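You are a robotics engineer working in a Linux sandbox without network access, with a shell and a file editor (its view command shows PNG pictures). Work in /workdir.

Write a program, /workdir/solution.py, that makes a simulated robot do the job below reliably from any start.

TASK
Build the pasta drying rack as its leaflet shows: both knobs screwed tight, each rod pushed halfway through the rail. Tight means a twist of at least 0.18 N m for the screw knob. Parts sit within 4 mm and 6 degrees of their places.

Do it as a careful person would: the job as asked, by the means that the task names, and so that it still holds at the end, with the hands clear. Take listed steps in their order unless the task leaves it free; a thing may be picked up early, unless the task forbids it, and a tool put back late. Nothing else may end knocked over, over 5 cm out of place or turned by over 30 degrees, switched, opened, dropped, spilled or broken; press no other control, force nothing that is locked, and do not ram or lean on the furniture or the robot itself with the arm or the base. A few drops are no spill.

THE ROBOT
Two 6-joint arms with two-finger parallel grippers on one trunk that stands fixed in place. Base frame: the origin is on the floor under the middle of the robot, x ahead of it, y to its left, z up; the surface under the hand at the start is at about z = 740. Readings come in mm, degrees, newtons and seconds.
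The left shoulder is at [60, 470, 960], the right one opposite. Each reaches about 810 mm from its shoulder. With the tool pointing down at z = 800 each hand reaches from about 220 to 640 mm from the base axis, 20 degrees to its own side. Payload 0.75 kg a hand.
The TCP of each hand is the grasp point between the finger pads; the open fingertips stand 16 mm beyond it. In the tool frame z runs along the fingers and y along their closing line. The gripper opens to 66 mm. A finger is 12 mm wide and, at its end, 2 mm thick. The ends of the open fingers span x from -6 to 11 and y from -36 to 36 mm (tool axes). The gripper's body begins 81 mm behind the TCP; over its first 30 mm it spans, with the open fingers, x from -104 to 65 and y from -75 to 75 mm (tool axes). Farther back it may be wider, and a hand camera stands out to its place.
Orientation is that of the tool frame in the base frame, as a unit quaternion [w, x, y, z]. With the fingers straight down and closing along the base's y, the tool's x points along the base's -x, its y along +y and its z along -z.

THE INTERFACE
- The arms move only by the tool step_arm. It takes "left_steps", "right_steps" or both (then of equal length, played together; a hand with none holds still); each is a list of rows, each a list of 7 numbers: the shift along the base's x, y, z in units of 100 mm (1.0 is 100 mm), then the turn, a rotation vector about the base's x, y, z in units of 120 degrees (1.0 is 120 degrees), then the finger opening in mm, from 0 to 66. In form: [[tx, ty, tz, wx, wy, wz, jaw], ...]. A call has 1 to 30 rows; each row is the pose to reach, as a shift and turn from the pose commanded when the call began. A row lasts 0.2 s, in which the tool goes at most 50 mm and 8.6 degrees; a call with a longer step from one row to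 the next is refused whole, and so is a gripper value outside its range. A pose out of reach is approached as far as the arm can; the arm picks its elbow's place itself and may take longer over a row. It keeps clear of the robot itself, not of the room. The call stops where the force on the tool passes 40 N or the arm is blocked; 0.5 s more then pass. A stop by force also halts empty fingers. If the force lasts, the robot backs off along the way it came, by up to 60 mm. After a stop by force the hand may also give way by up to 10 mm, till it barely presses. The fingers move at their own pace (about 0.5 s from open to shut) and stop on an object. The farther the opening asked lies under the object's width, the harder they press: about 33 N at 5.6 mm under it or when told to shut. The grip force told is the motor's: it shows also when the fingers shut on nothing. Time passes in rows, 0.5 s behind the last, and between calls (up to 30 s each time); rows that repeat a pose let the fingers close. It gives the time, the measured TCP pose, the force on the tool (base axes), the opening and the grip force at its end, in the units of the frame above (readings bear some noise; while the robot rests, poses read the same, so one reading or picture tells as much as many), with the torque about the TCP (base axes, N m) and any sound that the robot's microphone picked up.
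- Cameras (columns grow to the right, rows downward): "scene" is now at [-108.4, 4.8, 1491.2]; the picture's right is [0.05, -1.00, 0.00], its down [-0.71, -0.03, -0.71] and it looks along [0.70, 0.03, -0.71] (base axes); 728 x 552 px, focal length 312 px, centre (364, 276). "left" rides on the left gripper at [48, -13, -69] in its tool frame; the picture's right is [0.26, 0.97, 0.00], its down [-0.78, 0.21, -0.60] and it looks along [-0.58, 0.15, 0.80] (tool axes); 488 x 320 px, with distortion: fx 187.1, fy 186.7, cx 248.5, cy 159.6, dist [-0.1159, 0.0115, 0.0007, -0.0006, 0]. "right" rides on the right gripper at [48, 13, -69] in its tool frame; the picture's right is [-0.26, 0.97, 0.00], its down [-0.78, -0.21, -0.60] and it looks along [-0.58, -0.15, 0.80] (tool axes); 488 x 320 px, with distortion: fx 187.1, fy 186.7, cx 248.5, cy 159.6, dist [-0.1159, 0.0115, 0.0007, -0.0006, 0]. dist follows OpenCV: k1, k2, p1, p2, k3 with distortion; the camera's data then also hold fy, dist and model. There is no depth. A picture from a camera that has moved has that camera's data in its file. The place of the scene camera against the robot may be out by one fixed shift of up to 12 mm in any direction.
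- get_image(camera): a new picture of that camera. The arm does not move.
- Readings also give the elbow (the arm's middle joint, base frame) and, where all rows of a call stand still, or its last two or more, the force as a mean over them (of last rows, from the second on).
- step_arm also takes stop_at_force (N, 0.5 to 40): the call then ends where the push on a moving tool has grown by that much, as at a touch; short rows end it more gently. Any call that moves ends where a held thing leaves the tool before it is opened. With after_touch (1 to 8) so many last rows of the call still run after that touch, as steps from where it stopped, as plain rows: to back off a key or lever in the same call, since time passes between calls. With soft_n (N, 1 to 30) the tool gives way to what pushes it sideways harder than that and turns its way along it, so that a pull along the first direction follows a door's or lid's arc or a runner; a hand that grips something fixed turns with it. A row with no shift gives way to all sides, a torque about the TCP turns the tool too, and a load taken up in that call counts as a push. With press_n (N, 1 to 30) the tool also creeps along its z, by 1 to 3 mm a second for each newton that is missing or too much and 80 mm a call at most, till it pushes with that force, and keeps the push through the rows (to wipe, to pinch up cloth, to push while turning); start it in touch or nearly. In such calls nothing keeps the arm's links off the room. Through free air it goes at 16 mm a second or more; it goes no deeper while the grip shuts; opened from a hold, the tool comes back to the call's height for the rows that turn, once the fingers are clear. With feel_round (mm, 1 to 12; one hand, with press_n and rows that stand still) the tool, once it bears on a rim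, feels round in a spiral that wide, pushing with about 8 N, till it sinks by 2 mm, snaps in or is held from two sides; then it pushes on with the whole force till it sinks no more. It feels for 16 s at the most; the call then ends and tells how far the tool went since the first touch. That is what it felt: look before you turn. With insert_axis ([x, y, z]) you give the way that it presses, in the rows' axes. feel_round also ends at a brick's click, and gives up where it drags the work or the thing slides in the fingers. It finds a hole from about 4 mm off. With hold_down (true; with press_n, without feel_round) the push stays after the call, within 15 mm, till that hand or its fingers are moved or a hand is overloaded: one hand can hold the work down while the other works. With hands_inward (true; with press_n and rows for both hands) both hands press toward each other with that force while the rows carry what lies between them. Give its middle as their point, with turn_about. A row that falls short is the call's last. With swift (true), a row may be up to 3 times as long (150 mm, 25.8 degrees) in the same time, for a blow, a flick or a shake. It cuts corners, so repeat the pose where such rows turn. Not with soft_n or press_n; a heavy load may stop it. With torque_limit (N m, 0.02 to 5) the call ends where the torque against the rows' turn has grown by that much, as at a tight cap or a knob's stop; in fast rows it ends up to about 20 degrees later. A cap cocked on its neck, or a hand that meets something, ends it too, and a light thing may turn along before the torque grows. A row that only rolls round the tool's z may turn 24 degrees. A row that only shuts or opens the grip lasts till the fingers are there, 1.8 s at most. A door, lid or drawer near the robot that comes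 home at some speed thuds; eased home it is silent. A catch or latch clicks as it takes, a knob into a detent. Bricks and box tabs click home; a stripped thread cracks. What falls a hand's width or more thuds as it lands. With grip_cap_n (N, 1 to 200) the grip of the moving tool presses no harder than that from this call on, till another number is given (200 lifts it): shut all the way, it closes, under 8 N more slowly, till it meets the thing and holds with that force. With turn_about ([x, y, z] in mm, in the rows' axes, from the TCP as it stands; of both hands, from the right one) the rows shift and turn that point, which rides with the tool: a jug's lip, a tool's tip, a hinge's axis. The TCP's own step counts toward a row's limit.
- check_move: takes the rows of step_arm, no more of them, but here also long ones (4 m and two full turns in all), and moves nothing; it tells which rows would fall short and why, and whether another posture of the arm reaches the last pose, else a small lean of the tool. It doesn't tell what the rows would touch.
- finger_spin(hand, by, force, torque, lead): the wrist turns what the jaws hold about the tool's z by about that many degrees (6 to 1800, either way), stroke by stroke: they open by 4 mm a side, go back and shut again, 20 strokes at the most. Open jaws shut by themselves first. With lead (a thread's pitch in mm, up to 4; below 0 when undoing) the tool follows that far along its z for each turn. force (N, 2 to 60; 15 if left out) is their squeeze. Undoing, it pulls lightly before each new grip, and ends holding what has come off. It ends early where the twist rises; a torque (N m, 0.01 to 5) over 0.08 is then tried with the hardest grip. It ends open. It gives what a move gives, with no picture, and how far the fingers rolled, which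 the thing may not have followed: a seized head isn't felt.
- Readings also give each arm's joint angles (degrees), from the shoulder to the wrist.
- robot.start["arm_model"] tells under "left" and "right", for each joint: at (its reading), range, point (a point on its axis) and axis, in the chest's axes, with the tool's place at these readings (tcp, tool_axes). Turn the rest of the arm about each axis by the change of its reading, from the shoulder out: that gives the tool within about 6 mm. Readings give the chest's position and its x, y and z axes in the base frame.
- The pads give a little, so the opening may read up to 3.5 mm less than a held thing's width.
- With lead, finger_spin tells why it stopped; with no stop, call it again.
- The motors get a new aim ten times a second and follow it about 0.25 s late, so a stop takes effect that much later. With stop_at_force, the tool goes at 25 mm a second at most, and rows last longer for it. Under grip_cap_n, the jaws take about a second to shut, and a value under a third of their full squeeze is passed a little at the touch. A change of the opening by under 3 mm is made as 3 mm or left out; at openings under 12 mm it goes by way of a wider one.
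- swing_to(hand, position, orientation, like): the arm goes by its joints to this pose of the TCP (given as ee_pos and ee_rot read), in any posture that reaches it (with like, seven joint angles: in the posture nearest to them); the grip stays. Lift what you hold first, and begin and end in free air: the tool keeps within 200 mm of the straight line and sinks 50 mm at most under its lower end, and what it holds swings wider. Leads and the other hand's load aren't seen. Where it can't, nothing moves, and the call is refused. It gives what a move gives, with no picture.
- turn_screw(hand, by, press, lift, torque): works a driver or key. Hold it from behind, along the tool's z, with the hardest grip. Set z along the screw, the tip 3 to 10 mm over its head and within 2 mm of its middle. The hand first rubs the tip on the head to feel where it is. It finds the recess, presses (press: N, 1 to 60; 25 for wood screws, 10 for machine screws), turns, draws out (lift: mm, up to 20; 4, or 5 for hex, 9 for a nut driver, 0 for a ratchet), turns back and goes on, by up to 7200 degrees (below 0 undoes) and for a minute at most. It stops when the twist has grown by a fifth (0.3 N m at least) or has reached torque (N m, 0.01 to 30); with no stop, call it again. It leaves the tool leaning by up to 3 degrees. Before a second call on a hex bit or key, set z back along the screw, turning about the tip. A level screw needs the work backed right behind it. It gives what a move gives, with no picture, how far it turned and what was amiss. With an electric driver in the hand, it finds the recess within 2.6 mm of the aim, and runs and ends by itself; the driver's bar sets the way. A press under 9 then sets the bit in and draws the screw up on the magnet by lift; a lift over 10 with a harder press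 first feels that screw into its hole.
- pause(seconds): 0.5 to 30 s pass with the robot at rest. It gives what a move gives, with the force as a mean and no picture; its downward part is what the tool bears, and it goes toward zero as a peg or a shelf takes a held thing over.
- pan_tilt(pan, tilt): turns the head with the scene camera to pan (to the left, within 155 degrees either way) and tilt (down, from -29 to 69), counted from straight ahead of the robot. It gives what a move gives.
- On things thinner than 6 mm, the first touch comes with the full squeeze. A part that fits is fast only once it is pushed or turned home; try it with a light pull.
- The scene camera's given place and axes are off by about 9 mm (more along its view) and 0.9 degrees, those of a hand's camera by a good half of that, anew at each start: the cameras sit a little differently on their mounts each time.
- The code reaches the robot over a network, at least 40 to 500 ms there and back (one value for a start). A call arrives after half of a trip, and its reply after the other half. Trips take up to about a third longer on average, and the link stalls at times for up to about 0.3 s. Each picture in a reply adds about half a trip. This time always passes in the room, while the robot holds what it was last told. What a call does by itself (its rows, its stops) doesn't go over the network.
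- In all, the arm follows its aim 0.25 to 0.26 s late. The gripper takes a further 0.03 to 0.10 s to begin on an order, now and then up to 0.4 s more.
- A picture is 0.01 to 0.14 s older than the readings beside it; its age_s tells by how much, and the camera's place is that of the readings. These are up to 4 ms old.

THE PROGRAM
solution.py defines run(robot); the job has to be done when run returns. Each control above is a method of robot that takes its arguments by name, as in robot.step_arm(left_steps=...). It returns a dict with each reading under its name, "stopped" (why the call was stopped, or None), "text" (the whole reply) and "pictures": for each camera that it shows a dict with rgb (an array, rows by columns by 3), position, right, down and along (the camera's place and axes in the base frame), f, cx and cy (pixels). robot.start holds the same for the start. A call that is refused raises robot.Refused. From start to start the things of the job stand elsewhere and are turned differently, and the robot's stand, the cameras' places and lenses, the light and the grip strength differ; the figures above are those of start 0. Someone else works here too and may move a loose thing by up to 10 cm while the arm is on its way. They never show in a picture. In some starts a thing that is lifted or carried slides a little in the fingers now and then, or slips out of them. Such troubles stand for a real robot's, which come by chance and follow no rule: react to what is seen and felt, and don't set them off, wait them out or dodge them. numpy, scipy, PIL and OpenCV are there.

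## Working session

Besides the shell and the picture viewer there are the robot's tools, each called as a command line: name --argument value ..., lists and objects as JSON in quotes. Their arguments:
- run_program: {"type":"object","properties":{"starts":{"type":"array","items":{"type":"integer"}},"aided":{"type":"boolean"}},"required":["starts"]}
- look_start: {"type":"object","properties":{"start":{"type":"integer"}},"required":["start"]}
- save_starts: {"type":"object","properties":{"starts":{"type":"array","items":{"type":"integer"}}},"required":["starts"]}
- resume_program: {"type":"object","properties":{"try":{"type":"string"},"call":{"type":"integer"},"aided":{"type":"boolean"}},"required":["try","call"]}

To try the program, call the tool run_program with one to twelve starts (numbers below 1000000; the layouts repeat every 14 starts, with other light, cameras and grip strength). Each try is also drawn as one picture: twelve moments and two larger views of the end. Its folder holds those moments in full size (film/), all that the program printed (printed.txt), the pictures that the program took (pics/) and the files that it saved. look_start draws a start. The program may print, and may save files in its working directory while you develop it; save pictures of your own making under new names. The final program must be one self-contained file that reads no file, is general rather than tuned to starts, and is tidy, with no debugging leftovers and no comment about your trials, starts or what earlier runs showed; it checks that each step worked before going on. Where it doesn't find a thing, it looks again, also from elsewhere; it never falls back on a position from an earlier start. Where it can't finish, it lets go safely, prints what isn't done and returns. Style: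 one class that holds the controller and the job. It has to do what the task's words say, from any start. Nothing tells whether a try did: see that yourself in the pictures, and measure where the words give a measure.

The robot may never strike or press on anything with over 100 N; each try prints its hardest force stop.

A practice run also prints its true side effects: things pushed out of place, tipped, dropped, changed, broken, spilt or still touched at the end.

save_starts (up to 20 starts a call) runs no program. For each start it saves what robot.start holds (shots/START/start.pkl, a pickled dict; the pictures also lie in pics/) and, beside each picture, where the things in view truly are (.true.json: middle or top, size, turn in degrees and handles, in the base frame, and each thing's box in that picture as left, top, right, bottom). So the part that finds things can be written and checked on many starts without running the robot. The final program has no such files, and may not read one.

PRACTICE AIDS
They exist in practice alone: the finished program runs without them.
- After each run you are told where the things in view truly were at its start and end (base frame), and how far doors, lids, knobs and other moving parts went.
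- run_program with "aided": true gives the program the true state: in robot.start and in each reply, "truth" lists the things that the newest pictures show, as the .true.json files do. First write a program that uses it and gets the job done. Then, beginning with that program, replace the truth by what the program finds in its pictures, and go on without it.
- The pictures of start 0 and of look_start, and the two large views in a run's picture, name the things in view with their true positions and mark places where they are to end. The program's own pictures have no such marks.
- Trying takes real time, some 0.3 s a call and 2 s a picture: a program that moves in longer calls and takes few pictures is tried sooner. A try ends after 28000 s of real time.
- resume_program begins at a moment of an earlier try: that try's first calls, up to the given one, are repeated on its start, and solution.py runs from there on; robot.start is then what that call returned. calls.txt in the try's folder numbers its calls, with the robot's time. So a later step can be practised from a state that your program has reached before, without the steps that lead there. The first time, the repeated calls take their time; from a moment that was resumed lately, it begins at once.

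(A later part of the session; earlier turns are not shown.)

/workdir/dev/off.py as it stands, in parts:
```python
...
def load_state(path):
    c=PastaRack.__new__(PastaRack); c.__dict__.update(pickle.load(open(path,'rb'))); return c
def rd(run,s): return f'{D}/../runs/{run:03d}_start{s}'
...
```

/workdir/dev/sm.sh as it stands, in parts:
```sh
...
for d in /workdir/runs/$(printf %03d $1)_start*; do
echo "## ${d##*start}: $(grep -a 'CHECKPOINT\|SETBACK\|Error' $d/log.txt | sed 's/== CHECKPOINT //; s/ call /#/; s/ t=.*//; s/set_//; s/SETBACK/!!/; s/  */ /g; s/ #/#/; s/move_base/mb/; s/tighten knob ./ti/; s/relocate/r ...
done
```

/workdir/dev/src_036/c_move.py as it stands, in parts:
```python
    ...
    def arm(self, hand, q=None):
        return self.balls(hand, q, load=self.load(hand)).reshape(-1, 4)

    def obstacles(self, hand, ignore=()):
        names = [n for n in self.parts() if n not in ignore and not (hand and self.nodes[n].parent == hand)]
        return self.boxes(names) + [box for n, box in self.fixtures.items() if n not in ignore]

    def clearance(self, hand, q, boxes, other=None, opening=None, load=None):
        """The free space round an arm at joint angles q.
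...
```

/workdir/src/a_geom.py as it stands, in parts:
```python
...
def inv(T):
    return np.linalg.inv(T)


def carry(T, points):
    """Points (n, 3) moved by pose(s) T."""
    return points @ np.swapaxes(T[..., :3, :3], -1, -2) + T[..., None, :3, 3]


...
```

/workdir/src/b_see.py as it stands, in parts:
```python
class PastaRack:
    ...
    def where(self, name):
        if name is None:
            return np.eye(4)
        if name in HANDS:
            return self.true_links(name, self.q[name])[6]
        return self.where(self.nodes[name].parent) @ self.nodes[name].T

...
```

run_program --starts '[172,173,174,175,176,177,178,179]'

```text
start 172: the program ran to its end; ended at 1295 s after 663 calls; force stops 0; side effects: none; picture: runs/038_start172/film.png
truly, at the start (base frame, mm): slate base middle [429.0, 209.0, 760.0], turned 179.0 degrees; square post middle [554.0, -115.0, 832.0], turned -128.0 degrees; square post middle [723.0, -77.0, 832.0], turned -102.0 degrees; drilled rail middle [644.0, -297.0, 752.0], turned -164.0 degrees; drying rod middle [480.0, 490.0, 758.0], turned -87.0 degrees; drying rod middle [481.0, 460.0, 758.0], turned -87.0 degrees; drying rod middle [483.0, 430.0, 758.0], turned -87.0 degrees; drying rod middle [485.0, 400.0, 758.0], turned -87.0 degrees; drying rod middle [487.0, 370.0, 758.0], turned -87.0 degrees; drying rod middle [488.0, 340.0, 758.0], turned -87.0 degrees; drying rod middle [490.0, 310.0, 758.0], turned -87.0 degrees; screw knob middle [333.0, -202.0, 754.0], turned -53.0 degrees; screw knob middle [616.0, -168.0, 754.0], turned -70.0 degrees; icing nozzle middle [445.0, -360.0, 760.0], turned -90.0 degrees; rod rest middle [485.0, 402.0, 749.0], turned -87.0 degrees; icing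 nozzle middle [457.0, -415.0, 760.0], turned -90.0 degrees
truly, at the end (base frame, mm): slate base middle [361.0, 27.0, 760.0], turned -101.0 degrees; square post middle [337.0, -101.0, 850.0], turned -102.0 degrees; square post middle [385.0, 155.0, 850.0], turned -101.0 degrees; drilled rail middle [361.0, 27.0, 920.0], turned -100.0 degrees; drying rod middle [480.0, 490.0, 758.0], turned -87.0 degrees; drying rod middle [481.0, 460.0, 758.0], turned -87.0 degrees; drying rod middle [483.0, 430.0, 758.0], turned -87.0 degrees; drying rod middle [485.0, 400.0, 758.0], turned -87.0 degrees; drying rod middle [487.0, 370.0, 758.0], turned -87.0 degrees; drying rod middle [488.0, 340.0, 758.0], turned -87.0 degrees; drying rod middle [490.0, 310.0, 758.0], turned -87.0 degrees; screw knob middle [385.0, 155.0, 946.0], turned 23.0 degrees; screw knob middle [337.0, -101.0, 946.0], turned -24.0 degrees; rod rest middle [485.0, 402.0, 749.0], turned -87.0 degrees; icing nozzle middle [457.0, -415.0, 760.0], turned -90.0 degrees; icing nozzle middle [445.0, -470.0, 760.0], turned -90.0 degrees
Setback: the knob 1 has slipped out
Setback: the knob 1 is not where it was
Setback: the knob 1 is not where it was
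Setback: the knob 1 is not where it was
Setback: the knob 1 has slipped out
Traceback (most recent call last):
  File "solution.py", line 2031, in run
    try: _main(d)
         ~~~~~^^^
  File "solution.py", line 2064, in _main
    d.run()
    ~~~~~^^
  File "solution.py", line 1940, in run
    self.work(self.scan)
    ~~~~~~~~~^^^^^^^^^^^
  File "solution.py", line 1947, in work
    step()
    ~~~~^^
  File "solution.py", line 2062, in set_rod
    def set_rod(s): raise KeyboardInterrupt('knobs done')
                    ^^^^^^^^^^^^^^^^^^^^^^^^^^^^^^^^^^^^^
KeyboardInterrupt: knobs done

real 2056 cpu 163

start 173: the program ran to its end; ended at 2295 s after 859 calls; force stops 0; side effects: none; picture: runs/038_start173/film.png
truly, at the start (base frame, mm): slate base middle [554.0, -66.0, 760.0], turned -16.0 degrees; square post middle [641.0, -197.0, 832.0], turned -88.0 degrees; square post middle [711.0, -238.0, 832.0], turned -82.0 degrees; drilled rail middle [585.0, -329.0, 752.0], turned -174.0 degrees; drying rod middle [469.0, 290.0, 758.0], turned -72.0 degrees; drying rod middle [478.0, 261.0, 758.0], turned -72.0 degrees; drying rod middle [488.0, 233.0, 758.0], turned -72.0 degrees; drying rod middle [497.0, 204.0, 758.0], turned -72.0 degrees; drying rod middle [507.0, 176.0, 758.0], turned -72.0 degrees; drying rod middle [516.0, 147.0, 758.0], turned -72.0 degrees; drying rod middle [526.0, 119.0, 758.0], turned -72.0 degrees; screw knob middle [484.0, -210.0, 754.0], turned -160.0 degrees; screw knob middle [588.0, -233.0, 754.0], turned -52.0 degrees; icing nozzle middle [495.0, -460.0, 760.0], turned -90.0 degrees; rod rest middle [497.0, 206.0, 749.0], turned -72.0 degrees; icing nozzle middle [507.0, -515.0, 760.0], turned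 -90.0 degrees
truly, at the end (base frame, mm): slate base middle [312.0, 18.0, 760.0], turned -92.0 degrees; square post middle [316.0, 148.0, 850.0], turned -2.0 degrees; square post middle [308.0, -112.0, 850.0], turned -93.0 degrees; drilled rail middle [311.0, 17.0, 920.0], turned -92.0 degrees; drying rod middle [469.0, 290.0, 758.0], turned -72.0 degrees; drying rod middle [478.0, 261.0, 758.0], turned -72.0 degrees; drying rod middle [488.0, 233.0, 758.0], turned -72.0 degrees; drying rod middle [497.0, 204.0, 758.0], turned -72.0 degrees; drying rod middle [507.0, 176.0, 758.0], turned -72.0 degrees; drying rod middle [516.0, 147.0, 758.0], turned -72.0 degrees; drying rod middle [526.0, 119.0, 758.0], turned -72.0 degrees; screw knob middle [308.0, -112.0, 946.0], turned -79.0 degrees; screw knob middle [866.0, -122.0, 754.0], turned 154.0 degrees; icing nozzle middle [495.0, -460.0, 760.0], turned -90.0 degrees
Setback: the base 1 is not where it was
Setback: the knob 1 has slipped out
 photo
    st=s.state(); v=super().photo(camera); v.camera=camera; v.n=s.robot.n
                    ~~~~~~~~~~~~~^^^^^^^^
  File "solution.py", line 559, in photo
    picture = self.robot.get_image(camera=camera)["pictures"][camera]
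              ~~~~~~~~~~~~~~~~~~~~^^^^^^^^^^^^^^^
  File "solution.py", line 1984, in g
    if _time.time()-s.t0>_REAL or _time.process_time()>1100 or s.n-_CALL0>1500: raise KeyboardInterrupt('dev time guard')
                                                                                ^^^^^^^^^^^^^^^^^^^^^^^^^^^^^^^^^^^^^^^^^
KeyboardInterrupt: dev time guard

real 3305 cpu 566

start 174: the program ran to its end; ended at 1761 s after 759 calls; force stops 2, the hardest at 40 N; side effects: none; picture: runs/038_start174/film.png
truly, at the start (base frame, mm): slate base middle [455.0, 109.0, 760.0], turned -87.0 degrees; square post middle [559.0, -82.0, 832.0], turned -119.0 degrees; square post middle [729.0, -121.0, 832.0], turned -108.0 degrees; drilled rail middle [626.0, -276.0, 752.0], turned 27.0 degrees; drying rod middle [547.0, 533.0, 758.0], turned -105.0 degrees; drying rod middle [540.0, 504.0, 758.0], turned -105.0 degrees; drying rod middle [532.0, 475.0, 758.0], turned -105.0 degrees; drying rod middle [524.0, 446.0, 758.0], turned -105.0 degrees; drying rod middle [516.0, 417.0, 758.0], turned -105.0 degrees; drying rod middle [508.0, 388.0, 758.0], turned -105.0 degrees; drying rod middle [501.0, 359.0, 758.0], turned -105.0 degrees; screw knob middle [561.0, 189.0, 754.0], turned 20.0 degrees; screw knob middle [616.0, 121.0, 754.0], turned 145.0 degrees; rod rest middle [524.0, 447.0, 749.0], turned -105.0 degrees; icing nozzle middle [445.0, -360.0, 760.0], turned -90.0 degrees
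truly, at the end (base frame, mm): slate base middle [358.0, 31.0, 760.0], turned -95.0 degrees; square post middle [369.0, 160.0, 850.0], turned -96.0 degrees; square post middle [347.0, -99.0, 850.0], turned -7.0 degrees; drilled rail middle [358.0, 30.0, 920.0], turned 85.0 degrees; drying rod middle [547.0, 533.0, 758.0], turned -105.0 degrees; drying rod middle [540.0, 504.0, 758.0], turned -105.0 degrees; drying rod middle [532.0, 475.0, 758.0], turned -105.0 degrees; drying rod middle [524.0, 446.0, 758.0], turned -105.0 degrees; drying rod middle [516.0, 417.0, 758.0], turned -105.0 degrees; drying rod middle [508.0, 388.0, 758.0], turned -105.0 degrees; drying rod middle [501.0, 359.0, 758.0], turned -105.0 degrees; screw knob middle [347.0, -99.0, 946.0], turned -157.0 degrees; screw knob middle [369.0, 160.0, 946.0], turned 85.0 degrees; icing nozzle middle [445.0, -360.0, 760.0], turned -90.0 degrees; icing nozzle middle [457.0, -415.0, 760.0], turned -90.0 degrees
Setback: the base 1 is not where it was
Setback: the left arm was stopped on its way
Setback: the left arm was stopped on its way
Setback: the left arm found no free way home
Setback: the left arm found no free way home
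Setback: the knob 1 has slipped out
Setback: no knob is within reach
Setback: no knob is within reach
Setback: no knob is within reach
Setback: no knob is within reach
Setback: no knob is within reach
Setback: the knob 1 is not where it was
Setback: the knob 1 has slipped out
Traceback (most recent call last):
  File "solution.py", line 2031, in run
    try: _main(d)
         ~~~~~^^^
  File "solution.py", line 2064, in _main
    d.run()
    ~~~~~^^
  File "solution.py", line 1940, in run
    self.work(self.scan)
    ~~~~~~~~~^^^^^^^^^^^
  File "solution.py", line 1947, in work
    step()
    ~~~~^^
  File "solution.py", line 2062, in set_rod
    def set_rod(s): raise KeyboardInterrupt('knobs done')
                    ^^^^^^^^^^^^^^^^^^^^^^^^^^^^^^^^^^^^^
KeyboardInterrupt: knobs done

real 2698 cpu 266

start 175: the program ran to its end; ended at 909 s after 495 calls; force stops 0; side effects: none; picture: runs/038_start175/film.png
truly, at the start (base frame, mm): slate base middle [374.0, 171.0, 760.0], turned -93.0 degrees; square post middle [483.0, -61.0, 832.0], turned -120.0 degrees; square post middle [713.0, 98.0, 832.0], turned -83.0 degrees; drilled rail middle [447.0, -162.0, 752.0], turned -11.0 degrees; drying rod middle [477.0, 555.0, 758.0], turned -87.0 degrees; drying rod middle [478.0, 525.0, 758.0], turned -87.0 degrees; drying rod middle [479.0, 495.0, 758.0], turned -87.0 degrees; drying rod middle [481.0, 465.0, 758.0], turned -87.0 degrees; drying rod middle [482.0, 435.0, 758.0], turned -87.0 degrees; drying rod middle [483.0, 405.0, 758.0], turned -87.0 degrees; drying rod middle [485.0, 375.0, 758.0], turned -87.0 degrees; screw knob middle [500.0, 34.0, 754.0], turned -113.0 degrees; screw knob middle [507.0, 263.0, 754.0], turned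 32.0 degrees; rod rest middle [480.0, 467.0, 749.0], turned -87.0 degrees; icing nozzle middle [445.0, -260.0, 760.0], turned -90.0 degrees; icing nozzle middle [457.0, -315.0, 760.0], turned -90.0 degrees
truly, at the end (base frame, mm): slate base middle [369.0, 50.0, 760.0], turned -92.0 degrees; square post middle [373.0, 180.0, 851.0], turned 177.0 degrees; square post middle [364.0, -80.0, 851.0], turned -93.0 degrees; drilled rail middle [368.0, 50.0, 920.0], turned -92.0 degrees; drying rod middle [477.0, 555.0, 758.0], turned -87.0 degrees; drying rod middle [478.0, 525.0, 758.0], turned -87.0 degrees; drying rod middle [479.0, 495.0, 758.0], turned -87.0 degrees; drying rod middle [481.0, 465.0, 758.0], turned -87.0 degrees; drying rod middle [482.0, 435.0, 758.0], turned -87.0 degrees; drying rod middle [483.0, 405.0, 758.0], turned -87.0 degrees; drying rod middle [485.0, 375.0, 758.0], turned -87.0 degrees; screw knob middle [364.0, -80.0, 946.0], turned -116.0 degrees; screw knob middle [372.0, 180.0, 946.0], turned 132.0 degrees; rod rest middle [480.0, 467.0, 749.0], turned -87.0 degrees; icing nozzle middle [457.0, -425.0, 760.0], turned -90.0 degrees; icing nozzle middle [445.0, -370.0, 760.0], turned -90.0 degrees
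Setback: the knob 1 has slipped out
Setback: the knob 1 has slipped out
Traceback (most recent call last):
  File "solution.py", line 2031, in run
    try: _main(d)
         ~~~~~^^^
  File "solution.py", line 2064, in _main
    d.run()
    ~~~~~^^
  File "solution.py", line 1940, in run
    self.work(self.scan)
    ~~~~~~~~~^^^^^^^^^^^
  File "solution.py", line 1947, in work
    step()
    ~~~~^^
  File "solution.py", line 2062, in set_rod
    def set_rod(s): raise KeyboardInterrupt('knobs done')
                    ^^^^^^^^^^^^^^^^^^^^^^^^^^^^^^^^^^^^^
KeyboardInterrupt: knobs done

real 1471 cpu 106

start 176: the program ran to its end; ended at 1887 s after 911 calls; force stops 3, the hardest at 40 N; side effects: none; picture: runs/038_start176/film.png
truly, at the start (base frame, mm): slate base middle [608.0, 33.0, 760.0], turned -60.0 degrees; square post middle [527.0, -194.0, 832.0], turned -123.0 degrees; square post middle [662.0, -240.0, 832.0], turned -123.0 degrees; drilled rail middle [553.0, -326.0, 752.0], turned 6.0 degrees; drying rod middle [525.0, 429.0, 758.0], turned -126.0 degrees; drying rod middle [508.0, 405.0, 758.0], turned -126.0 degrees; drying rod middle [490.0, 381.0, 758.0], turned -126.0 degrees; drying rod middle [472.0, 357.0, 758.0], turned -126.0 degrees; drying rod middle [454.0, 333.0, 758.0], turned -126.0 degrees; drying rod middle [437.0, 308.0, 758.0], turned -126.0 degrees; drying rod middle [419.0, 284.0, 758.0], turned -126.0 degrees; screw knob middle [404.0, -95.0, 754.0], turned -109.0 degrees; screw knob middle [392.0, -1.0, 754.0], turned 119.0 degrees; rod rest middle [473.0, 358.0, 749.0], turned -126.0 degrees
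truly, at the end (base frame, mm): slate base middle [352.0, 42.0, 760.0], turned -93.0 degrees; square post middle [344.0, -88.0, 850.0], turned -5.0 degrees; square post middle [359.0, 172.0, 850.0], turned -5.0 degrees; drilled rail middle [351.0, 43.0, 920.0], turned 87.0 degrees; drying rod middle [525.0, 429.0, 758.0], turned -126.0 degrees; drying rod middle [508.0, 405.0, 758.0], turned -126.0 degrees; drying rod middle [490.0, 381.0, 758.0], turned -126.0 degrees; drying rod middle [472.0, 357.0, 758.0], turned -126.0 degrees; drying rod middle [454.0, 333.0, 758.0], turned -126.0 degrees; drying rod middle [437.0, 308.0, 758.0], turned -126.0 degrees; drying rod middle [417.0, 286.0, 758.0], turned -126.0 degrees; screw knob middle [359.0, 172.0, 946.0], turned 49.0 degrees; screw knob middle [344.0, -88.0, 946.0], turned -135.0 degrees; rod rest middle [473.0, 358.0, 749.0], turned -126.0 degrees; icing nozzle middle [495.0, -410.0, 760.0], turned -90.0 degrees; icing nozzle middle [507.0, -465.0, 760.0], turned -90.0 degrees
Setback: the knob 1 has slipped out
Setback: the knob 2 is not where it was
Setback: the knob 2 is not where it was
Setback: no knob is within reach
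Setback: the knob 1 has slipped out
Setback: no knob is within reach
Setback: no knob is within reach
Setback: no knob is within reach
Setback: no knob is within reach
Setback: the hand met something on its way to the knob 1
Setback: the knob 1 is not where it was
Traceback (most recent call last):
  File "solution.py", line 2031, in run
    try: _main(d)
         ~~~~~^^^
  File "solution.py", line 2064, in _main
    d.run()
    ~~~~~^^
  File "solution.py", line 1940, in run
    self.work(self.scan)
    ~~~~~~~~~^^^^^^^^^^^
  File "solution.py", line 1947, in work
    step()
    ~~~~^^
  File "solution.py", line 2062, in set_rod
    def set_rod(s): raise KeyboardInterrupt('knobs done')
                    ^^^^^^^^^^^^^^^^^^^^^^^^^^^^^^^^^^^^^
KeyboardInterrupt: knobs done

real 2883 cpu 315

start 177: the program ran to its end; ended at 958 s after 573 calls; force stops 0; side effects: none; picture: runs/038_start177/film.png
truly, at the start (base frame, mm): slate base middle [449.0, 97.0, 760.0], turned 97.0 degrees; square post middle [642.0, -38.0, 832.0], turned -100.0 degrees; square post middle [701.0, -70.0, 832.0], turned -90.0 degrees; drilled rail middle [521.0, -214.0, 752.0], turned -1.0 degrees; drying rod middle [509.0, 488.0, 758.0], turned -92.0 degrees; drying rod middle [508.0, 458.0, 758.0], turned -92.0 degrees; drying rod middle [507.0, 428.0, 758.0], turned -92.0 degrees; drying rod middle [506.0, 398.0, 758.0], turned -92.0 degrees; drying rod middle [504.0, 368.0, 758.0], turned -92.0 degrees; drying rod middle [503.0, 338.0, 758.0], turned -92.0 degrees; drying rod middle [502.0, 308.0, 758.0], turned -92.0 degrees; screw knob middle [518.0, -335.0, 754.0], turned 143.0 degrees; screw knob middle [617.0, -114.0, 754.0], turned 43.0 degrees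; rod rest middle [506.0, 399.0, 749.0], turned -92.0 degrees; icing nozzle middle [445.0, -360.0, 760.0], turned -90.0 degrees; icing nozzle middle [457.0, -415.0, 760.0], turned -90.0 degrees
truly, at the end (base frame, mm): slate base middle [345.0, 24.0, 760.0], turned 79.0 degrees; square post middle [369.0, 152.0, 851.0], turned 78.0 degrees; square post middle [321.0, -104.0, 851.0], turned 78.0 degrees; drilled rail middle [345.0, 25.0, 920.0], turned 79.0 degrees; drying rod middle [509.0, 488.0, 758.0], turned -92.0 degrees; drying rod middle [508.0, 458.0, 758.0], turned -92.0 degrees; drying rod middle [507.0, 428.0, 758.0], turned -92.0 degrees; drying rod middle [506.0, 398.0, 758.0], turned -92.0 degrees; drying rod middle [504.0, 368.0, 758.0], turned -92.0 degrees; drying rod middle [503.0, 338.0, 758.0], turned -92.0 degrees; drying rod middle [502.0, 308.0, 758.0], turned -92.0 degrees; screw knob middle [369.0, 151.0, 946.0], turned 1.0 degrees; screw knob middle [322.0, -104.0, 946.0], turned 33.0 degrees; rod rest middle [506.0, 399.0, 749.0], turned -92.0 degrees; icing nozzle middle [457.0, -415.0, 760.0], turned -90.0 degrees; icing nozzle middle [445.0, -470.0, 760.0], turned -90.0 degrees
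Setback: the knob 2 has slipped out
Setback: the knob 2 has slipped out
Setback: the knob 2 is not where it was
Traceback (most recent call last):
  File "solution.py", line 2031, in run
    try: _main(d)
         ~~~~~^^^
  File "solution.py", line 2064, in _main
    d.run()
    ~~~~~^^
  File "solution.py", line 1940, in run
    self.work(self.scan)
    ~~~~~~~~~^^^^^^^^^^^
  File "solution.py", line 1947, in work
    step()
    ~~~~^^
  File "solution.py", line 2062, in set_rod
    def set_rod(s): raise KeyboardInterrupt('knobs done')
                    ^^^^^^^^^^^^^^^^^^^^^^^^^^^^^^^^^^^^^
KeyboardInterrupt: knobs done

real 1540 cpu 129

start 178: the program ran to its end; ended at 2225 s after 858 calls; force stops 0; side effects: none; picture: runs/038_start178/film.png
truly, at the start (base frame, mm): slate base middle [553.0, 3.0, 760.0], turned 180.0 degrees; square post middle [449.0, -108.0, 832.0], turned -113.0 degrees; square post middle [710.0, -131.0, 832.0], turned -124.0 degrees; drilled rail middle [587.0, -253.0, 752.0], turned 176.0 degrees; drying rod middle [415.0, 514.0, 758.0], turned -78.0 degrees; drying rod middle [422.0, 485.0, 758.0], turned -78.0 degrees; drying rod middle [428.0, 456.0, 758.0], turned -78.0 degrees; drying rod middle [434.0, 426.0, 758.0], turned -78.0 degrees; drying rod middle [440.0, 397.0, 758.0], turned -78.0 degrees; drying rod middle [446.0, 368.0, 758.0], turned -78.0 degrees; drying rod middle [453.0, 338.0, 758.0], turned -78.0 degrees; screw knob middle [298.0, -79.0, 754.0], turned -176.0 degrees; screw knob middle [569.0, 145.0, 754.0], turned -148.0 degrees; rod rest middle [434.0, 428.0, 749.0], turned -78.0 degrees; icing nozzle middle [445.0, -360.0, 760.0], turned -90.0 degrees; icing nozzle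 middle [457.0, -415.0, 760.0], turned -90.0 degrees
truly, at the end (base frame, mm): slate base middle [348.0, 24.0, 760.0], turned 80.0 degrees; square post middle [370.0, 152.0, 850.0], turned -10.0 degrees; square post middle [326.0, -105.0, 850.0], turned 169.0 degrees; drilled rail middle [348.0, 24.0, 920.0], turned -100.0 degrees; drying rod middle [415.0, 514.0, 758.0], turned -78.0 degrees; drying rod middle [422.0, 485.0, 758.0], turned -78.0 degrees; drying rod middle [428.0, 456.0, 758.0], turned -78.0 degrees; drying rod middle [434.0, 426.0, 758.0], turned -78.0 degrees; drying rod middle [440.0, 397.0, 758.0], turned -78.0 degrees; drying rod middle [446.0, 368.0, 758.0], turned -78.0 degrees; drying rod middle [453.0, 338.0, 758.0], turned -78.0 degrees; screw knob middle [326.0, -105.0, 946.0], turned 99.0 degrees; screw knob middle [418.0, 135.0, 772.0], turned -162.0 degrees; rod rest middle [434.0, 428.0, 749.0], turned -78.0 degrees
Setback: the knob 2 has slipped out
Setback: the knob 1 has slipped out
Setback: no knob is within reach
Setback: the knob 1 is not where it was
Setback: no knob is within reach
Setback: no knob is within reach
Setback: no knob is within reach
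Setback: the knob 1 is not where it was
Setback: no knob is within reach
Setback: the knob 1 is not where it was
Setback: no knob is within reach
 photo
    st=s.state(); v=super().photo(camera); v.camera=camera; v.n=s.robot.n
                    ~~~~~~~~~~~~~^^^^^^^^
  File "solution.py", line 559, in photo
    picture = self.robot.get_image(camera=camera)["pictures"][camera]
              ~~~~~~~~~~~~~~~~~~~~^^^^^^^^^^^^^^^
  File "solution.py", line 1984, in g
    if _time.time()-s.t0>_REAL or _time.process_time()>1100 or s.n-_CALL0>1500: raise KeyboardInterrupt('dev time guard')
                                                                                ^^^^^^^^^^^^^^^^^^^^^^^^^^^^^^^^^^^^^^^^^
KeyboardInterrupt: dev time guard

real 3302 cpu 482

start 179: the program ran to its end; ended at 2205 s after 1068 calls; force stops 1, the hardest at 48 N; side effects: none; picture: runs/038_start179/film.png
truly, at the start (base frame, mm): slate base middle [474.0, 68.0, 760.0], turned 121.0 degrees; square post middle [547.0, -131.0, 832.0], turned -87.0 degrees; square post middle [653.0, -128.0, 832.0], turned -62.0 degrees; drilled rail middle [493.0, -279.0, 752.0], turned -5.0 degrees; drying rod middle [473.0, 473.0, 758.0], turned -65.0 degrees; drying rod middle [486.0, 445.0, 758.0], turned -65.0 degrees; drying rod middle [499.0, 418.0, 758.0], turned -65.0 degrees; drying rod middle [511.0, 391.0, 758.0], turned -65.0 degrees; drying rod middle [524.0, 364.0, 758.0], turned -65.0 degrees; drying rod middle [536.0, 336.0, 758.0], turned -65.0 degrees; drying rod middle [549.0, 309.0, 758.0], turned -65.0 degrees; screw knob middle [431.0, -163.0, 754.0], turned 126.0 degrees; screw knob middle [626.0, -186.0, 754.0], turned 5.0 degrees; rod rest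 middle [510.0, 392.0, 749.0], turned -65.0 degrees; icing nozzle middle [445.0, -360.0, 760.0], turned -90.0 degrees; icing nozzle middle [457.0, -415.0, 760.0], turned -90.0 degrees
truly, at the end (base frame, mm): slate base middle [351.0, 34.0, 760.0], turned 79.0 degrees; square post middle [375.0, 162.0, 850.0], turned -11.0 degrees; square post middle [327.0, -94.0, 850.0], turned -102.0 degrees; drilled rail middle [351.0, 33.0, 920.0], turned 80.0 degrees; drying rod middle [473.0, 473.0, 758.0], turned -65.0 degrees; drying rod middle [486.0, 445.0, 758.0], turned -65.0 degrees; drying rod middle [499.0, 418.0, 758.0], turned -65.0 degrees; drying rod middle [511.0, 391.0, 758.0], turned -65.0 degrees; drying rod middle [524.0, 364.0, 758.0], turned -65.0 degrees; drying rod middle [536.0, 336.0, 758.0], turned -65.0 degrees; drying rod middle [549.0, 309.0, 758.0], turned -65.0 degrees; screw knob middle [327.0, -94.0, 946.0], turned -18.0 degrees; icing nozzle middle [457.0, -415.0, 760.0], turned -90.0 degrees; icing nozzle middle [445.0, -470.0, 760.0], turned -90.0 degrees; icing nozzle middle [445.0, -360.0, 760.0], turned -90.0 degrees; icing nozzle middle [457.0, -525.0, 760.0], turned -90.0 degrees
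Setback: the knob 1 has slipped out
Setback: the knob 1 is not where it was
Setback: the knob 1 has slipped out
Setback: no knob is within reach
Setback: no knob is within reach
Setback: the knob 1 is not where it was
Setback: no knob is within reach
Setback: no knob is within reach
Setback: the knob 1 is not where it was
Setback: no knob is within reach
Setback: the knob 1 is not where it was
 photo
    st=s.state(); v=super().photo(camera); v.camera=camera; v.n=s.robot.n
                    ~~~~~~~~~~~~~^^^^^^^^
  File "solution.py", line 559, in photo
    picture = self.robot.get_image(camera=camera)["pictures"][camera]
              ~~~~~~~~~~~~~~~~~~~~^^^^^^^^^^^^^^^
  File "solution.py", line 1984, in g
    if _time.time()-s.t0>_REAL or _time.process_time()>1100 or s.n-_CALL0>1500: raise KeyboardInterrupt('dev time guard')
                                                                                ^^^^^^^^^^^^^^^^^^^^^^^^^^^^^^^^^^^^^^^^^
KeyboardInterrupt: dev time guard

real 3304 cpu 479
```

```bash
cd /workdir; cp dev/final_036.py solution.py; for s in 172 173 174 175 176 177 178 179; do echo == $s; grep "FORCED\|CHECKPOINT\|INSERT\|SETBACK\|STOPPED" runs/038_start$s/log.txt | sed 's/== CHECKPOINT //g; s/ t=[0-9.]*//; s/call //; s/SETBACK/!!/' | cut -c1-75 | tr '\n' '|' | cut -c1-2600; echo; done
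```

```text
== 172
scan  5|move_base  39|move_base  52|move_base  67|move_base  80|set_post  80|set_post  122|relocate post 2 122|set_post  141|set_rail  184|set_knob  227|INSERT knob 1 T22 1.0 tilt 15.0|FORCED DROP transit knob 1 [ 375.8 -244.3  888.2   -4.9   21.7  116.1] T22 |!! the knob 1 has slipped out |recover  241|scan  250|set_knob  274|INSERT knob 2 T22 1.0 tilt 30.0|tighten knob 2 306|set_knob  362|relocate knob 1 362|!! the knob 1 is not where it was |recover  381|scan  386|set_knob  409|relocate knob 1 409|!! the knob 1 is not where it was |recover  428|scan  433|set_knob  457|relocate knob 1 457|!! the knob 1 is not where it was |recover  476|scan  481|set_knob  512|INSERT knob 1 T22 0.34 tilt 60.0|FORCED DROP tilt knob 1 [ 438.1 -224.8  788.   -46.4   74.3  111.7] T22 0.3|!! the knob 1 has slipped out |recover  528|scan  536|set_knob  567|INSERT knob 1 T22 0.34 tilt 53.0|tighten knob 1 606|end 663|

== 173
scan  5|move_base  37|!! the base 1 is not where it was |recover  41|scan  49|move_base  68|move_base  83|move_base  97|move_base  114|move_base  127|set_post  127|set_post  164|set_rail  195|set_knob  228|INSERT knob 1 T22 1.0 tilt 15.0|FORCED DROP transit knob 1 [ 332.5 -112.2  959.7   -0.1    0.3   25.8] T22 |!! the knob 1 has slipped out |recover  243|scan  252|set_knob  341|INSERT knob 1 T22 1.0 tilt 0.0|tighten knob 1 374|scan  430|scan  511|scan  596|scan  677|scan  760|scan  842|end 859|

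== 174
scan  5|move_base  42|!! the base 1 is not where it was |recover  46|scan  54|move_base  72|move_base  86|set_post  86|set_post  117|relocate post 2 117|set_post  135|set_rail  169| #186 drive left (13.9) at [ 415.9  123.4 1214. ] err [-45.9  42.3 210.4] d|!! the left arm was stopped on its way |recover  186| #192 drive left (4.7) at [ 366.7  125.2 1220.6] err [  -2.9 -289.7   40.2]|!! the left arm was stopped on its way |recover  192|!! the left arm found no free way home |recover  195|!! the left arm found no free way home |recover  198|scan  217|set_rail  251|set_knob  284|INSERT knob 1 T22 1.0 tilt 15.0|FORCED DROP transit knob 1 [438.4 150.9 944.2  -0.7   0.1  50.8] T22 0.9999|!! the knob 1 has slipped out |recover  302|scan  311|set_knob  334|INSERT knob 2 T22 1.0 tilt 30.0|tighten knob 2 366|set_knob  423|relocate knob 1 423|!! no knob is within reach |recover  423|scan  428|set_knob  447|relocate knob 1 447|!! no knob is within reach |recover  447|scan  451|set_knob  470|relocate knob 1 470|!! no knob is within reach |recover  470|scan  474|set_knob  499|relocate knob 1 499|!! no knob is within reach |recover  499|scan  503|set_knob  528|relocate knob 1 528|!! no knob is within reach |recover  528|scan  532|set_knob  559|relocate knob 1 559|!! the knob 1 is not where it was |recover  578|scan  583|set_knob  609|INSERT knob 1 T22 0.34 tilt 30.0|FORCED DROP tilt knob 1 [ 420.3 -221.8  802.2   45.9   79.5  -22.8] T22 -0.|!! the knob 1 has slipped out |recover  626|scan  634|set_knob  667|INSERT knob 1 T22 0.34 tilt 53.0|tighten knob 1 703|end 759|

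== 175
scan  7|move_base  45|move_base  61|set_post  61|set_post  96|relocate post 2 96|set_post  115|set_rail  161|set_knob  205|INSERT knob 1 T22 1.0 tilt 0.0|FORCED DROP transit knob 1 [495.2 223.5 917.8   0.3  -8.8 -33.3] T22 0.9884|!! the knob 1 has slipped out |recover  223|scan  232|set_knob  255|INSERT knob 2 T22 1.0 tilt 30.0|tighten knob 2 291|set_knob  351|INSERT knob 1 T22 0.34 tilt 60.0|FORCED DROP tilt knob 1 [421.2 274.9 786.4  32.5  63.5  21.4] T22 0.3274552|!! the knob 1 has slipped out |recover  368|scan  378|set_knob  401|INSERT knob 1 T22 0.34 tilt 45.0|tighten knob 1 435|end 495|

== 176
scan  5|move_base  39|relocate knob 1 39|move_base  60|relocate knob 2 60|move_base  78|move_base  92|move_base  106|move_base  120|set_post  120|set_post  174|set_rail  207|set_knob  255|INSERT knob 1 T22 1.0 tilt 0.0|FORCED DROP transit knob 1 [348.4 -87.3 971.4  -0.   -0.  147.3] T22 0.9999|!! the knob 1 has slipped out |recover  269|scan  279|set_knob  323|INSERT knob 2 T22 1.0 tilt 0.0| #347 drive right (6.4) at [349.7 -80.9 988.6] err [ 3.1  5.9 28.8] dq [ 0.| #365 drive right (6.3) at [344.6 -86.9 984.7] err [ 4.3  4.  26.1] dq [-0.| #379 drive right (5.6) at [345.4 -89.2 985. ] err [ 4.7  3.3 30.1] dq [-0.|tighten knob 2 407|!! the knob 2 is not where it was |recover  411|scan  420|tighten knob 2 439|!! the knob 2 is not where it was |recover  442|scan  451|tighten knob 2 469|set_knob  527|relocate knob 1 527|!! no knob is within reach |recover  527|scan  533|set_knob  560|INSERT knob 1 T22 1.0 tilt 0.0|FORCED DROP tilt knob 1 [487.3 152.1 795.5 -27.9  80.8  91.3] T22 0.2637788|!! the knob 1 has slipped out |recover  575|scan  583|set_knob  609|relocate knob 1 609|!! no knob is within reach |recover  609|scan  613|set_knob  640|relocate knob 1 640|!! no knob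 is within reach |recover  640|scan  644|set_knob  670|relocate knob 1 670|!! no knob is within reach |recover  670|scan  674|set_knob  700|relocate knob 1 700|!! no knob is within reach |recover  700|scan  704|set_knob  730|relocate knob 1 730|!! the hand met something on its way to the knob 1 |recover  735|scan  741|set_knob  766|relocate knob 1 766|!! the knob 1 is not where it was |recover  787|scan  792|set_knob  818|INSERT knob 1 T22 0.34 tilt 45.0|tighten knob 1 850|end 911|

== 177
scan  5|move_base  39|move_base  52|move_base  66|set_post  66|relocate post 1 66|set_post  84|set_post  147|relocate post 2 147|set_post  165|set_rail  200|set_knob  244|INSERT knob 2 T22 1.0 tilt 0.0|FORCED DROP tilt knob 2 [ 428.2 -235.1  786.    84.1   -4.7  -61.3] T22 0.1|!! the knob 2 has slipped out |recover  261|scan  270|set_knob  294|INSERT knob 1 T22 1.0 tilt 30.0|tighten knob 1 326|set_knob  386|INSERT knob 2 T22 0.34 tilt 53.0|FORCED DROP transit knob 2 [429.    6.6 979.9 -16.4  15.3  69.1] T22 0.9330|!! the knob 2 has slipped out |recover  400|scan  408|set_knob  434|relocate knob 2 434|!! the knob 2 is not where it was |recover  452|scan  457|set_knob  480|INSERT knob 2 T22 0.34 tilt 60.0|tighten knob 2 513|end 573|

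== 178
scan  7|move_base  40|relocate knob 2 40|move_base  59|move_base  73|move_base  87|move_base  100|set_post  100|set_post  142|set_rail  174|set_knob  209|INSERT knob 2 T22 1.0 tilt 0.0|FORCED DROP tilt knob 2 [ 420.6 -248.2  788.7  -19.5   55.9 -109.7] T22 0.6|!! the knob 2 has slipped out |recover  224|scan  233|set_knob  256|INSERT knob 2 T22 1.0 tilt 0.0|tighten knob 2 289|set_knob  344|INSERT knob 1 T22 1.0 tilt 15.0|FORCED DROP transit knob 1 [418.8 137.6 944.1  -0.6   0.6 145.9] T22 0.9999|!! the knob 1 has slipped out |recover  359|scan  368|set_knob  392|relocate knob 1 392|!! no knob is within reach |recover  392|scan  396|set_knob  421|relocate knob 1 421|!! the knob 1 is not where it was |recover  423|scan  431|set_knob  484|relocate knob 1 484|!! no knob is within reach |recover  484|scan  488|set_knob  565|relocate knob 1 565|!! no knob is within reach |recover  565|scan  569|set_knob  594|relocate knob 1 594|!! no knob is within reach |recover  594|scan  598|set_knob  647|INSERT knob 1 T22 0.34 tilt 60.0|!! the knob 1 is not where it was |recover  649|scan  657|set_knob  683|relocate knob 1 683|!! no knob is within reach |recover  683|scan  687|set_knob  738|relocate knob 1 738|!! the knob 1 is not where it was |recover  740|scan  745|set_knob  814|relocate knob 1 814|!! no knob is within reach |recover  814|scan  818|end 858|

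== 179
scan  5|move_base  43|move_base  58|move_base  73|set_post  73|set_post  126|set_rail  169|set_knob  225|INSERT knob 1 T22 1.0 tilt 0.0|FORCED DROP tilt knob 1 [ 466.  -240.4  797.8  -97.4  -29.1  108.7] T22 0.1|!! the knob 1 has slipped out |recover  241| #252 drive right (3.1) at [ 395.2 -233.8  805.9] err [9.6 0.7 1. ] dq [-1.|scan  254|set_knob  279|INSERT knob 2 T22 1.0 tilt 30.0|tighten knob 2 311|set_knob  372|relocate knob 1 372|scan  392|set_knob  411|relocate knob 1 411|scan  435|set_knob  456|relocate knob 1 456|!! the knob 1 is not where it was |recover  478|scan  486|set_knob  513|INSERT knob 1 T22 0.34 tilt 30.0|FORCED DROP transit knob 1 [ 266.6  369.2  910.6   83.2   44.7 -110.9] T22 |!! the knob 1 has slipped out |recover  528|scan  536|scan  623|set_knob  716|relocate knob 1 716|!! no knob is within reach |recover  716|scan  720|set_knob  772|relocate knob 1 772|!! no knob is within reach |recover  772|scan  776|set_knob  827|relocate knob 1 827|!! the knob 1 is not where it was |recover  829|scan  837|set_knob  862|relocate knob 1 862|!! no knob is within reach |recover  862|scan  866|set_knob  918|relocate knob 1 918|!! no knob is within reach |recover  918|scan  922|set_knob  947|relocate knob 1 947|!! the knob 1 is not where it was |recover  949|scan  957|set_knob  984|relocate knob 1 984|!! no knob is within reach |recover  984|scan  988|set_knob  1055|relocate knob 1 1055|!! the knob 1 is not where it was |recover  1057|scan  1065|end 1068|
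```

```bash
cd /workdir; grep -n -B12 -A14 "was stopped on its way" runs/038_start174/log.txt | cut -c1-260 | head -90
```

```text
183- #172 drive right t=380.6 (2.5) at [ 607.4 -293.8  791.6] err [-0.6 -0.7 -0.9] dq [ 0.   0.   0.1 -0.3  0.1  0.2] F [-10.9, -3.8, 1.9] w 46.0 
184- #173 look right dcam [-0.1 -0.1  0.1 -0.  -0.  -0. ] rail1:83/84
185- #174 drive right t=382.9 (2.3) at [ 613.3 -292.2  777. ] err [ 0.4 -1.6 -0.5] dq [-0.1  0.  -0.  -0.4 -0.   0.2] F [-10.3, -3.0, 3.4] w 46.0 
186- #175 drive right t=384.3 (1.4) at [ 613.6 -290.7  777.1] err [ 0.6 -0.  -0.3] dq [ 0.1  0.1 -0.1 -0.4 -0.1  0.3] F [-8.9, -3.3, 2.9] w 46.0 
187- #176 drive right t=386.1 (1.8) at [ 617.3 -287.7  761.7] err [-0.5  0.5 -0.7] dq [ 0.1  0.1  0.  -0.4  0.   0.3] F [-11.0, -3.0, 2.0] w 46.0 
188- #178 drive right t=389.2 (1.8) at [ 617.8 -285.7  774.7] err [-0.5  1.1 -2.2] dq [ 0.   0.3 -0.2  0.4  0.1 -0.1] F [1.5, 0.7, -6.3] w 25.6 
189- #179 drive right t=391.1 (1.9) at [ 617.4 -285.5  806.5] err [-0.3  0.2 -3.2] dq [ 0.   0.3  0.   0.1 -0.2 -0.2] F [-2.1, -0.6, -5.0] w 25.6 
190- #180 look right dcam [ 0. -0.  0.  0.  0.  0.] rail1:48/50
191- #181 drive right t=396.7 (5.6) at [365.9  12.  992.6] err [ 0.1 -0.1 -2.1] dq [ 0.  -0.1  0.7 -0.1 -0.7 -0. ] F [2.7, 2.3, 2.8] w 25.6 
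192- #182 look right dcam [-0.1  0.   0.  -0.  -0.  -0. ] base1:39/39 rail1:43/45
193-   #184 step_arm TEXT ['stops so far: 1, the hardest at 40 N', 'stopped in row 4 (left hand): the force on the tool passed its limit at 40 N (the readings are from after the stop); the commanded pose is now the measured one']
194- #186 drive left t=410.6 (13.9) at [ 415.9  123.4 1214. ] err [-45.9  42.3 210.4] dq [ 20.5 -26.8 -20.6 -77.1   6.5 -57. ] F [11.6, -11.5, 18.5] w 66.0 STOPPED
195:SETBACK the left arm was stopped on its way 
196-== CHECKPOINT recover  call 186 t=410.6
197-   #190 step_arm TEXT ['stops so far: 2, the hardest at 40 N', 'stopped in row 6 (left hand): the force on the tool passed its limit at 40 N (the readings are from after the stop); the commanded pose is now the measured one']
198- #192 drive left t=419.0 (4.7) at [ 366.7  125.2 1220.6] err [  -2.9 -289.7   40.2] dq [ 36.7  51.9 -82.    4.7  35.3  68.6] F [2.5, -3.4, 4.1] w 66.0 STOPPED
199:SETBACK the left arm was stopped on its way 
200-== CHECKPOINT recover  call 192 t=419.0
201-SETBACK the left arm found no free way home 
202-== CHECKPOINT recover  call 195 t=422.6
203-SETBACK the left arm found no free way home 
204-== CHECKPOINT recover  call 198 t=429.1
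205- #202 drive left t=440.6 (5.3) at [ 367.1  413.  1181.2] err [-2.5 -1.9  0.8] dq [ 0.8 -0.3  0.1 -0.6  0.3  0.4] F [6.6, -1.8, 5.8] w 66.0 
206- #206 drive right t=445.7 (1.6) at [366.3  12.6 975.3] err [0.6 0.4 0.5] dq [-0.1  0.1 -0.3  0.2  0.1 -0. ] F [9.6, 12.3, 1.6] w 25.6 
207- #207 drive right t=447.5 (1.8) at [365.9  12.2 987.7] err [-0.4 -0.4 -1.7] dq [-0.  -0.1  0.4  0.1 -0.3  0.2] F [0.2, -1.1, -5.6] w 25.6 
208- #208 drive right t=453.3 (5.8) at [ 491.8 -253.9  805.7] err [ 2.  -1.1 -1. ] dq [-0.3  0.4 -0.5  0.1  0.1 -0.2] F [-8.5, -4.2, 0.9] w 25.6 
209- #209 look right dcam [ 0.2  0.5 -0.1 -0.1 -0.1 -0.2] base1:39/42M(2.1mm,1.1d) post1:41/42(1.2mm,1.1d) rail1:46/50M
210- #210 drive right t=456.0 (2.7) at [ 491.8 -251.2  773.5] err [2.  1.5 1.9] dq [ 0.1 -0.1 -0.4 -0.  -0.  -0.1] F [3.5, 0.7, 1.3] w 25.6 
211- #211 drive right t=458.0 (2.0) at [ 489.5 -252.2  762.4] err [-0.3  0.4  2.3] dq [ 0.1 -0.2 -0.  -0.1  0.3  0. ] F [2.5, 0.8, 8.9] w 25.6 
212- #213 drive right t=461.1 (1.7) at [ 493.7 -252.1  778. ] err [-2.3  1.1 -0.1] dq [ 0.2 -0.4  0.8 -0.  -0.5 -0.2] F [-2.8, -0.4, -4.2] w 45.6 
213- #214 drive right t=463.1 (2.0) at [ 505.9 -254.4  810.9] err [ 0.8 -1.7 -0.2] dq [-0.2  0.   0.  -0.1 -0.  -0.3] F [-3.7, -0.7, -4.2] w 45.6 
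```

```bash
cd /workdir/dev; sed -n 180,200p ../runs/038_start174/calls.txt | cut -c1-200; cat > q2.py <<'EOF'
from off import *
for ck in (186,192,195,198):
    c=load_state(f'{rd(38,174)}/ck_{ck}.pkl')
    print(ck,c.q, c.where('left')[:3,3],c.where('left')[:3,2],c.where('right')[:3,3],c.where('right')[:3,2])
    A,B=c.arm('left'),c.arm('right')
    d=np.linalg.norm(A[:,None,:3]-B[:,:3],axis=-1)-A[:,None,3]-B[:,3]
    for k in np.argsort(d.ravel())[:4]:
        i,j=np.unravel_index(k,d.shape); print('  ',d[i,j].round(1),i,A[i],carry(inv(c.where('left')),A[i:i+1,:3])[0],'|',j,B[j],carry(inv(c.where('right')),B[j:j+1,:3])[0])
    print('  free',c.clearance('left',c.q['left'],c.obstacles('left')), [b.round() for b in c.barred['left']])
EOF
python3 q2.py; ls ../runs/038_start174/film
```

```text
180 391.6 s get_image
181 396.7 s step_arm
182 397.1 s get_image
183 406.4 s step_arm
184 408.1 s step_arm
185 409.4 s swing_to
186 410.6 s swing_to
187 411.9 s swing_to
188 413.1 s swing_to
189 414.3 s step_arm
190 416.5 s step_arm
191 417.8 s swing_to
192 419.0 s swing_to
193 420.3 s swing_to
194 421.5 s swing_to
195 422.6 s step_arm
196 426.8 s swing_to
197 427.9 s swing_to
198 429.1 s step_arm
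199 433.0 s swing_to
200 434.2 s swing_to
186 {'left': array([ 45.26,  34.02,   7.68,  -2.82, 117.44,  89.5 ]), 'right': array([ 55.74,  32.28,  59.87,   8.45,  71.29, -27.37])} [ 415.86  123.38 1213.95] [ 0.31 -0.23 -0.92] [365.32  11.82 985.43] [ 0.03  0.33 -0.94]
   87.8 24 [ 393.87  140.07 1188.33    4.5 ] [ 5. 35. 13.] | 61 [ 368.93   52.99 1109.13   28.  ] [ -80.    0. -103.]
   91.0 25 [ 389.91  141.49 1193.8     5.3 ] [ 6.45 36.4   6.4 ] | 61 [ 368.93   52.99 1109.13   28.  ] [ -80.    0. -103.]
   91.4 13 [ 397.37  143.62 1188.6     4.5 ] [-0. 35. 13.] | 61 [ 368.93   52.99 1109.13   28.  ] [ -80.    0. -103.]
   94.4 26 [ 385.96  142.92 1199.27    6.1 ] [ 7.9 37.8 -0.2] | 61 [ 368.93   52.99 1109.13   28.  ] [ -80.    0. -103.]
  free 14.213762818250597 [array([ 39.,  26.,  18.,   1., 109.,  98.])]
192 {'left': array([ 46.7 ,  31.93,   8.  ,   4.68, 125.27,  68.62]), 'right': array([ 55.76,  32.98,  60.01,   8.41,  71.01, -27.79])} [ 366.72  125.19 1220.57] [ 0.15 -0.24 -0.96] [365.7   12.46 977.95] [ 0.03  0.32 -0.95]
   88.5 48 [ 373.78   88.32 1217.42    4.5 ] [  5. -35.  13.] | 61 [ 369.35   54.71 1101.29   28.  ] [ -80.   -0. -103.]
   89.5 37 [ 378.52   89.87 1217.78    4.5 ] [ -0. -35.  13.] | 61 [ 369.35   54.71 1101.29   28.  ] [ -80.   -0. -103.]
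   94.0 49 [ 371.8    88.18 1224.03    5.3 ] [  6.45 -36.4    6.4 ] | 61 [ 369.35   54.71 1101.29   28.  ] [ -80.   -0. -103.]
   95.5 38 [ 379.29   90.63 1224.59    5.3 ] [ -1.45 -36.4    6.4 ] | 61 [ 369.35   54.71 1101.29   28.  ] [ -80.   -0. -103.]
  free 11.506587880148412 [array([ 39.,  26.,  18.,   1., 109.,  98.]), array([ 47.,  23.,  20.,   5., 116.,  66.])]
195 {'left': array([ 46.69,  30.08,  10.98,   4.5 , 123.98,  68.4 ]), 'right': array([ 55.79,  33.22,  60.03,   8.33,  71.01, -27.88])} [ 365.49  127.17 1223.59] [ 0.15 -0.24 -0.96] [365.62  12.47 975.38] [ 0.03  0.32 -0.95]
   94.4 48 [ 372.55   90.29 1220.5     4.5 ] [  5. -35.  13.] | 61 [ 369.3    55.3  1098.51   28.  ] [ -80.    0. -103.]
   95.4 37 [ 377.29   91.85 1220.87    4.5 ] [ -0. -35.  13.] | 61 [ 369.3    55.3  1098.51   28.  ] [ -80.    0. -103.]
   99.9 49 [ 370.55   90.16 1227.1     5.3 ] [  6.45 -36.4    6.4 ] | 61 [ 369.3    55.3  1098.51   28.  ] [ -80.    0. -103.]
   101.4 38 [ 378.03   92.61 1227.69    5.3 ] [ -1.45 -36.4    6.4 ] | 61 [ 369.3    55.3  1098.51   28.  ] [ -80.    0. -103.]
  free 6.161538850861152 [array([ 39.,  26.,  18.,   1., 109.,  98.]), array([ 47.,  23.,  20.,   5., 116.,  66.])]
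198 {'left': array([ 46.63,  29.69,  11.18,   4.6 , 124.18,  68.42]), 'right': array([ 55.82,  33.59,  60.07,   8.34,  70.98, -28.09])} [ 364.06  129.03 1225.61] [ 0.15 -0.24 -0.96] [365.35  12.71 971.53] [ 0.02  0.31 -0.95]
   100.6 48 [ 371.12   92.15 1222.53    4.5 ] [  5. -35.  13.] | 61 [ 369.21   56.21 1094.42   28.  ] [ -80.   -0. -103.]
   101.5 37 [ 375.86   93.71 1222.89    4.5 ] [  0. -35.  13.] | 61 [ 369.21   56.21 1094.42   28.  ] [ -80.   -0. -103.]
   106.1 49 [ 369.12   92.02 1229.13    5.3 ] [  6.45 -36.4    6.4 ] | 61 [ 369.21   56.21 1094.42   28.  ] [ -80.   -0. -103.]
   107.5 38 [ 376.61   94.48 1229.71    5.3 ] [ -1.45 -36.4    6.4 ] | 61 [ 369.21   56.21 1094.42   28.  ] [ -80.   -0. -103.]
  free 5.825986286831483 [array([ 39.,  26.,  18.,   1., 109.,  98.]), array([ 47.,  23.,  20.,   5., 116.,  66.])]
00_0s.png
01_50s.png
02_163s.png
03_232s.png
04_362s.png
05_677s.png
06_814s.png
07_1040s.png
08_1172s.png
09_1342s.png
10_1669s.png
11_1761s.png
```

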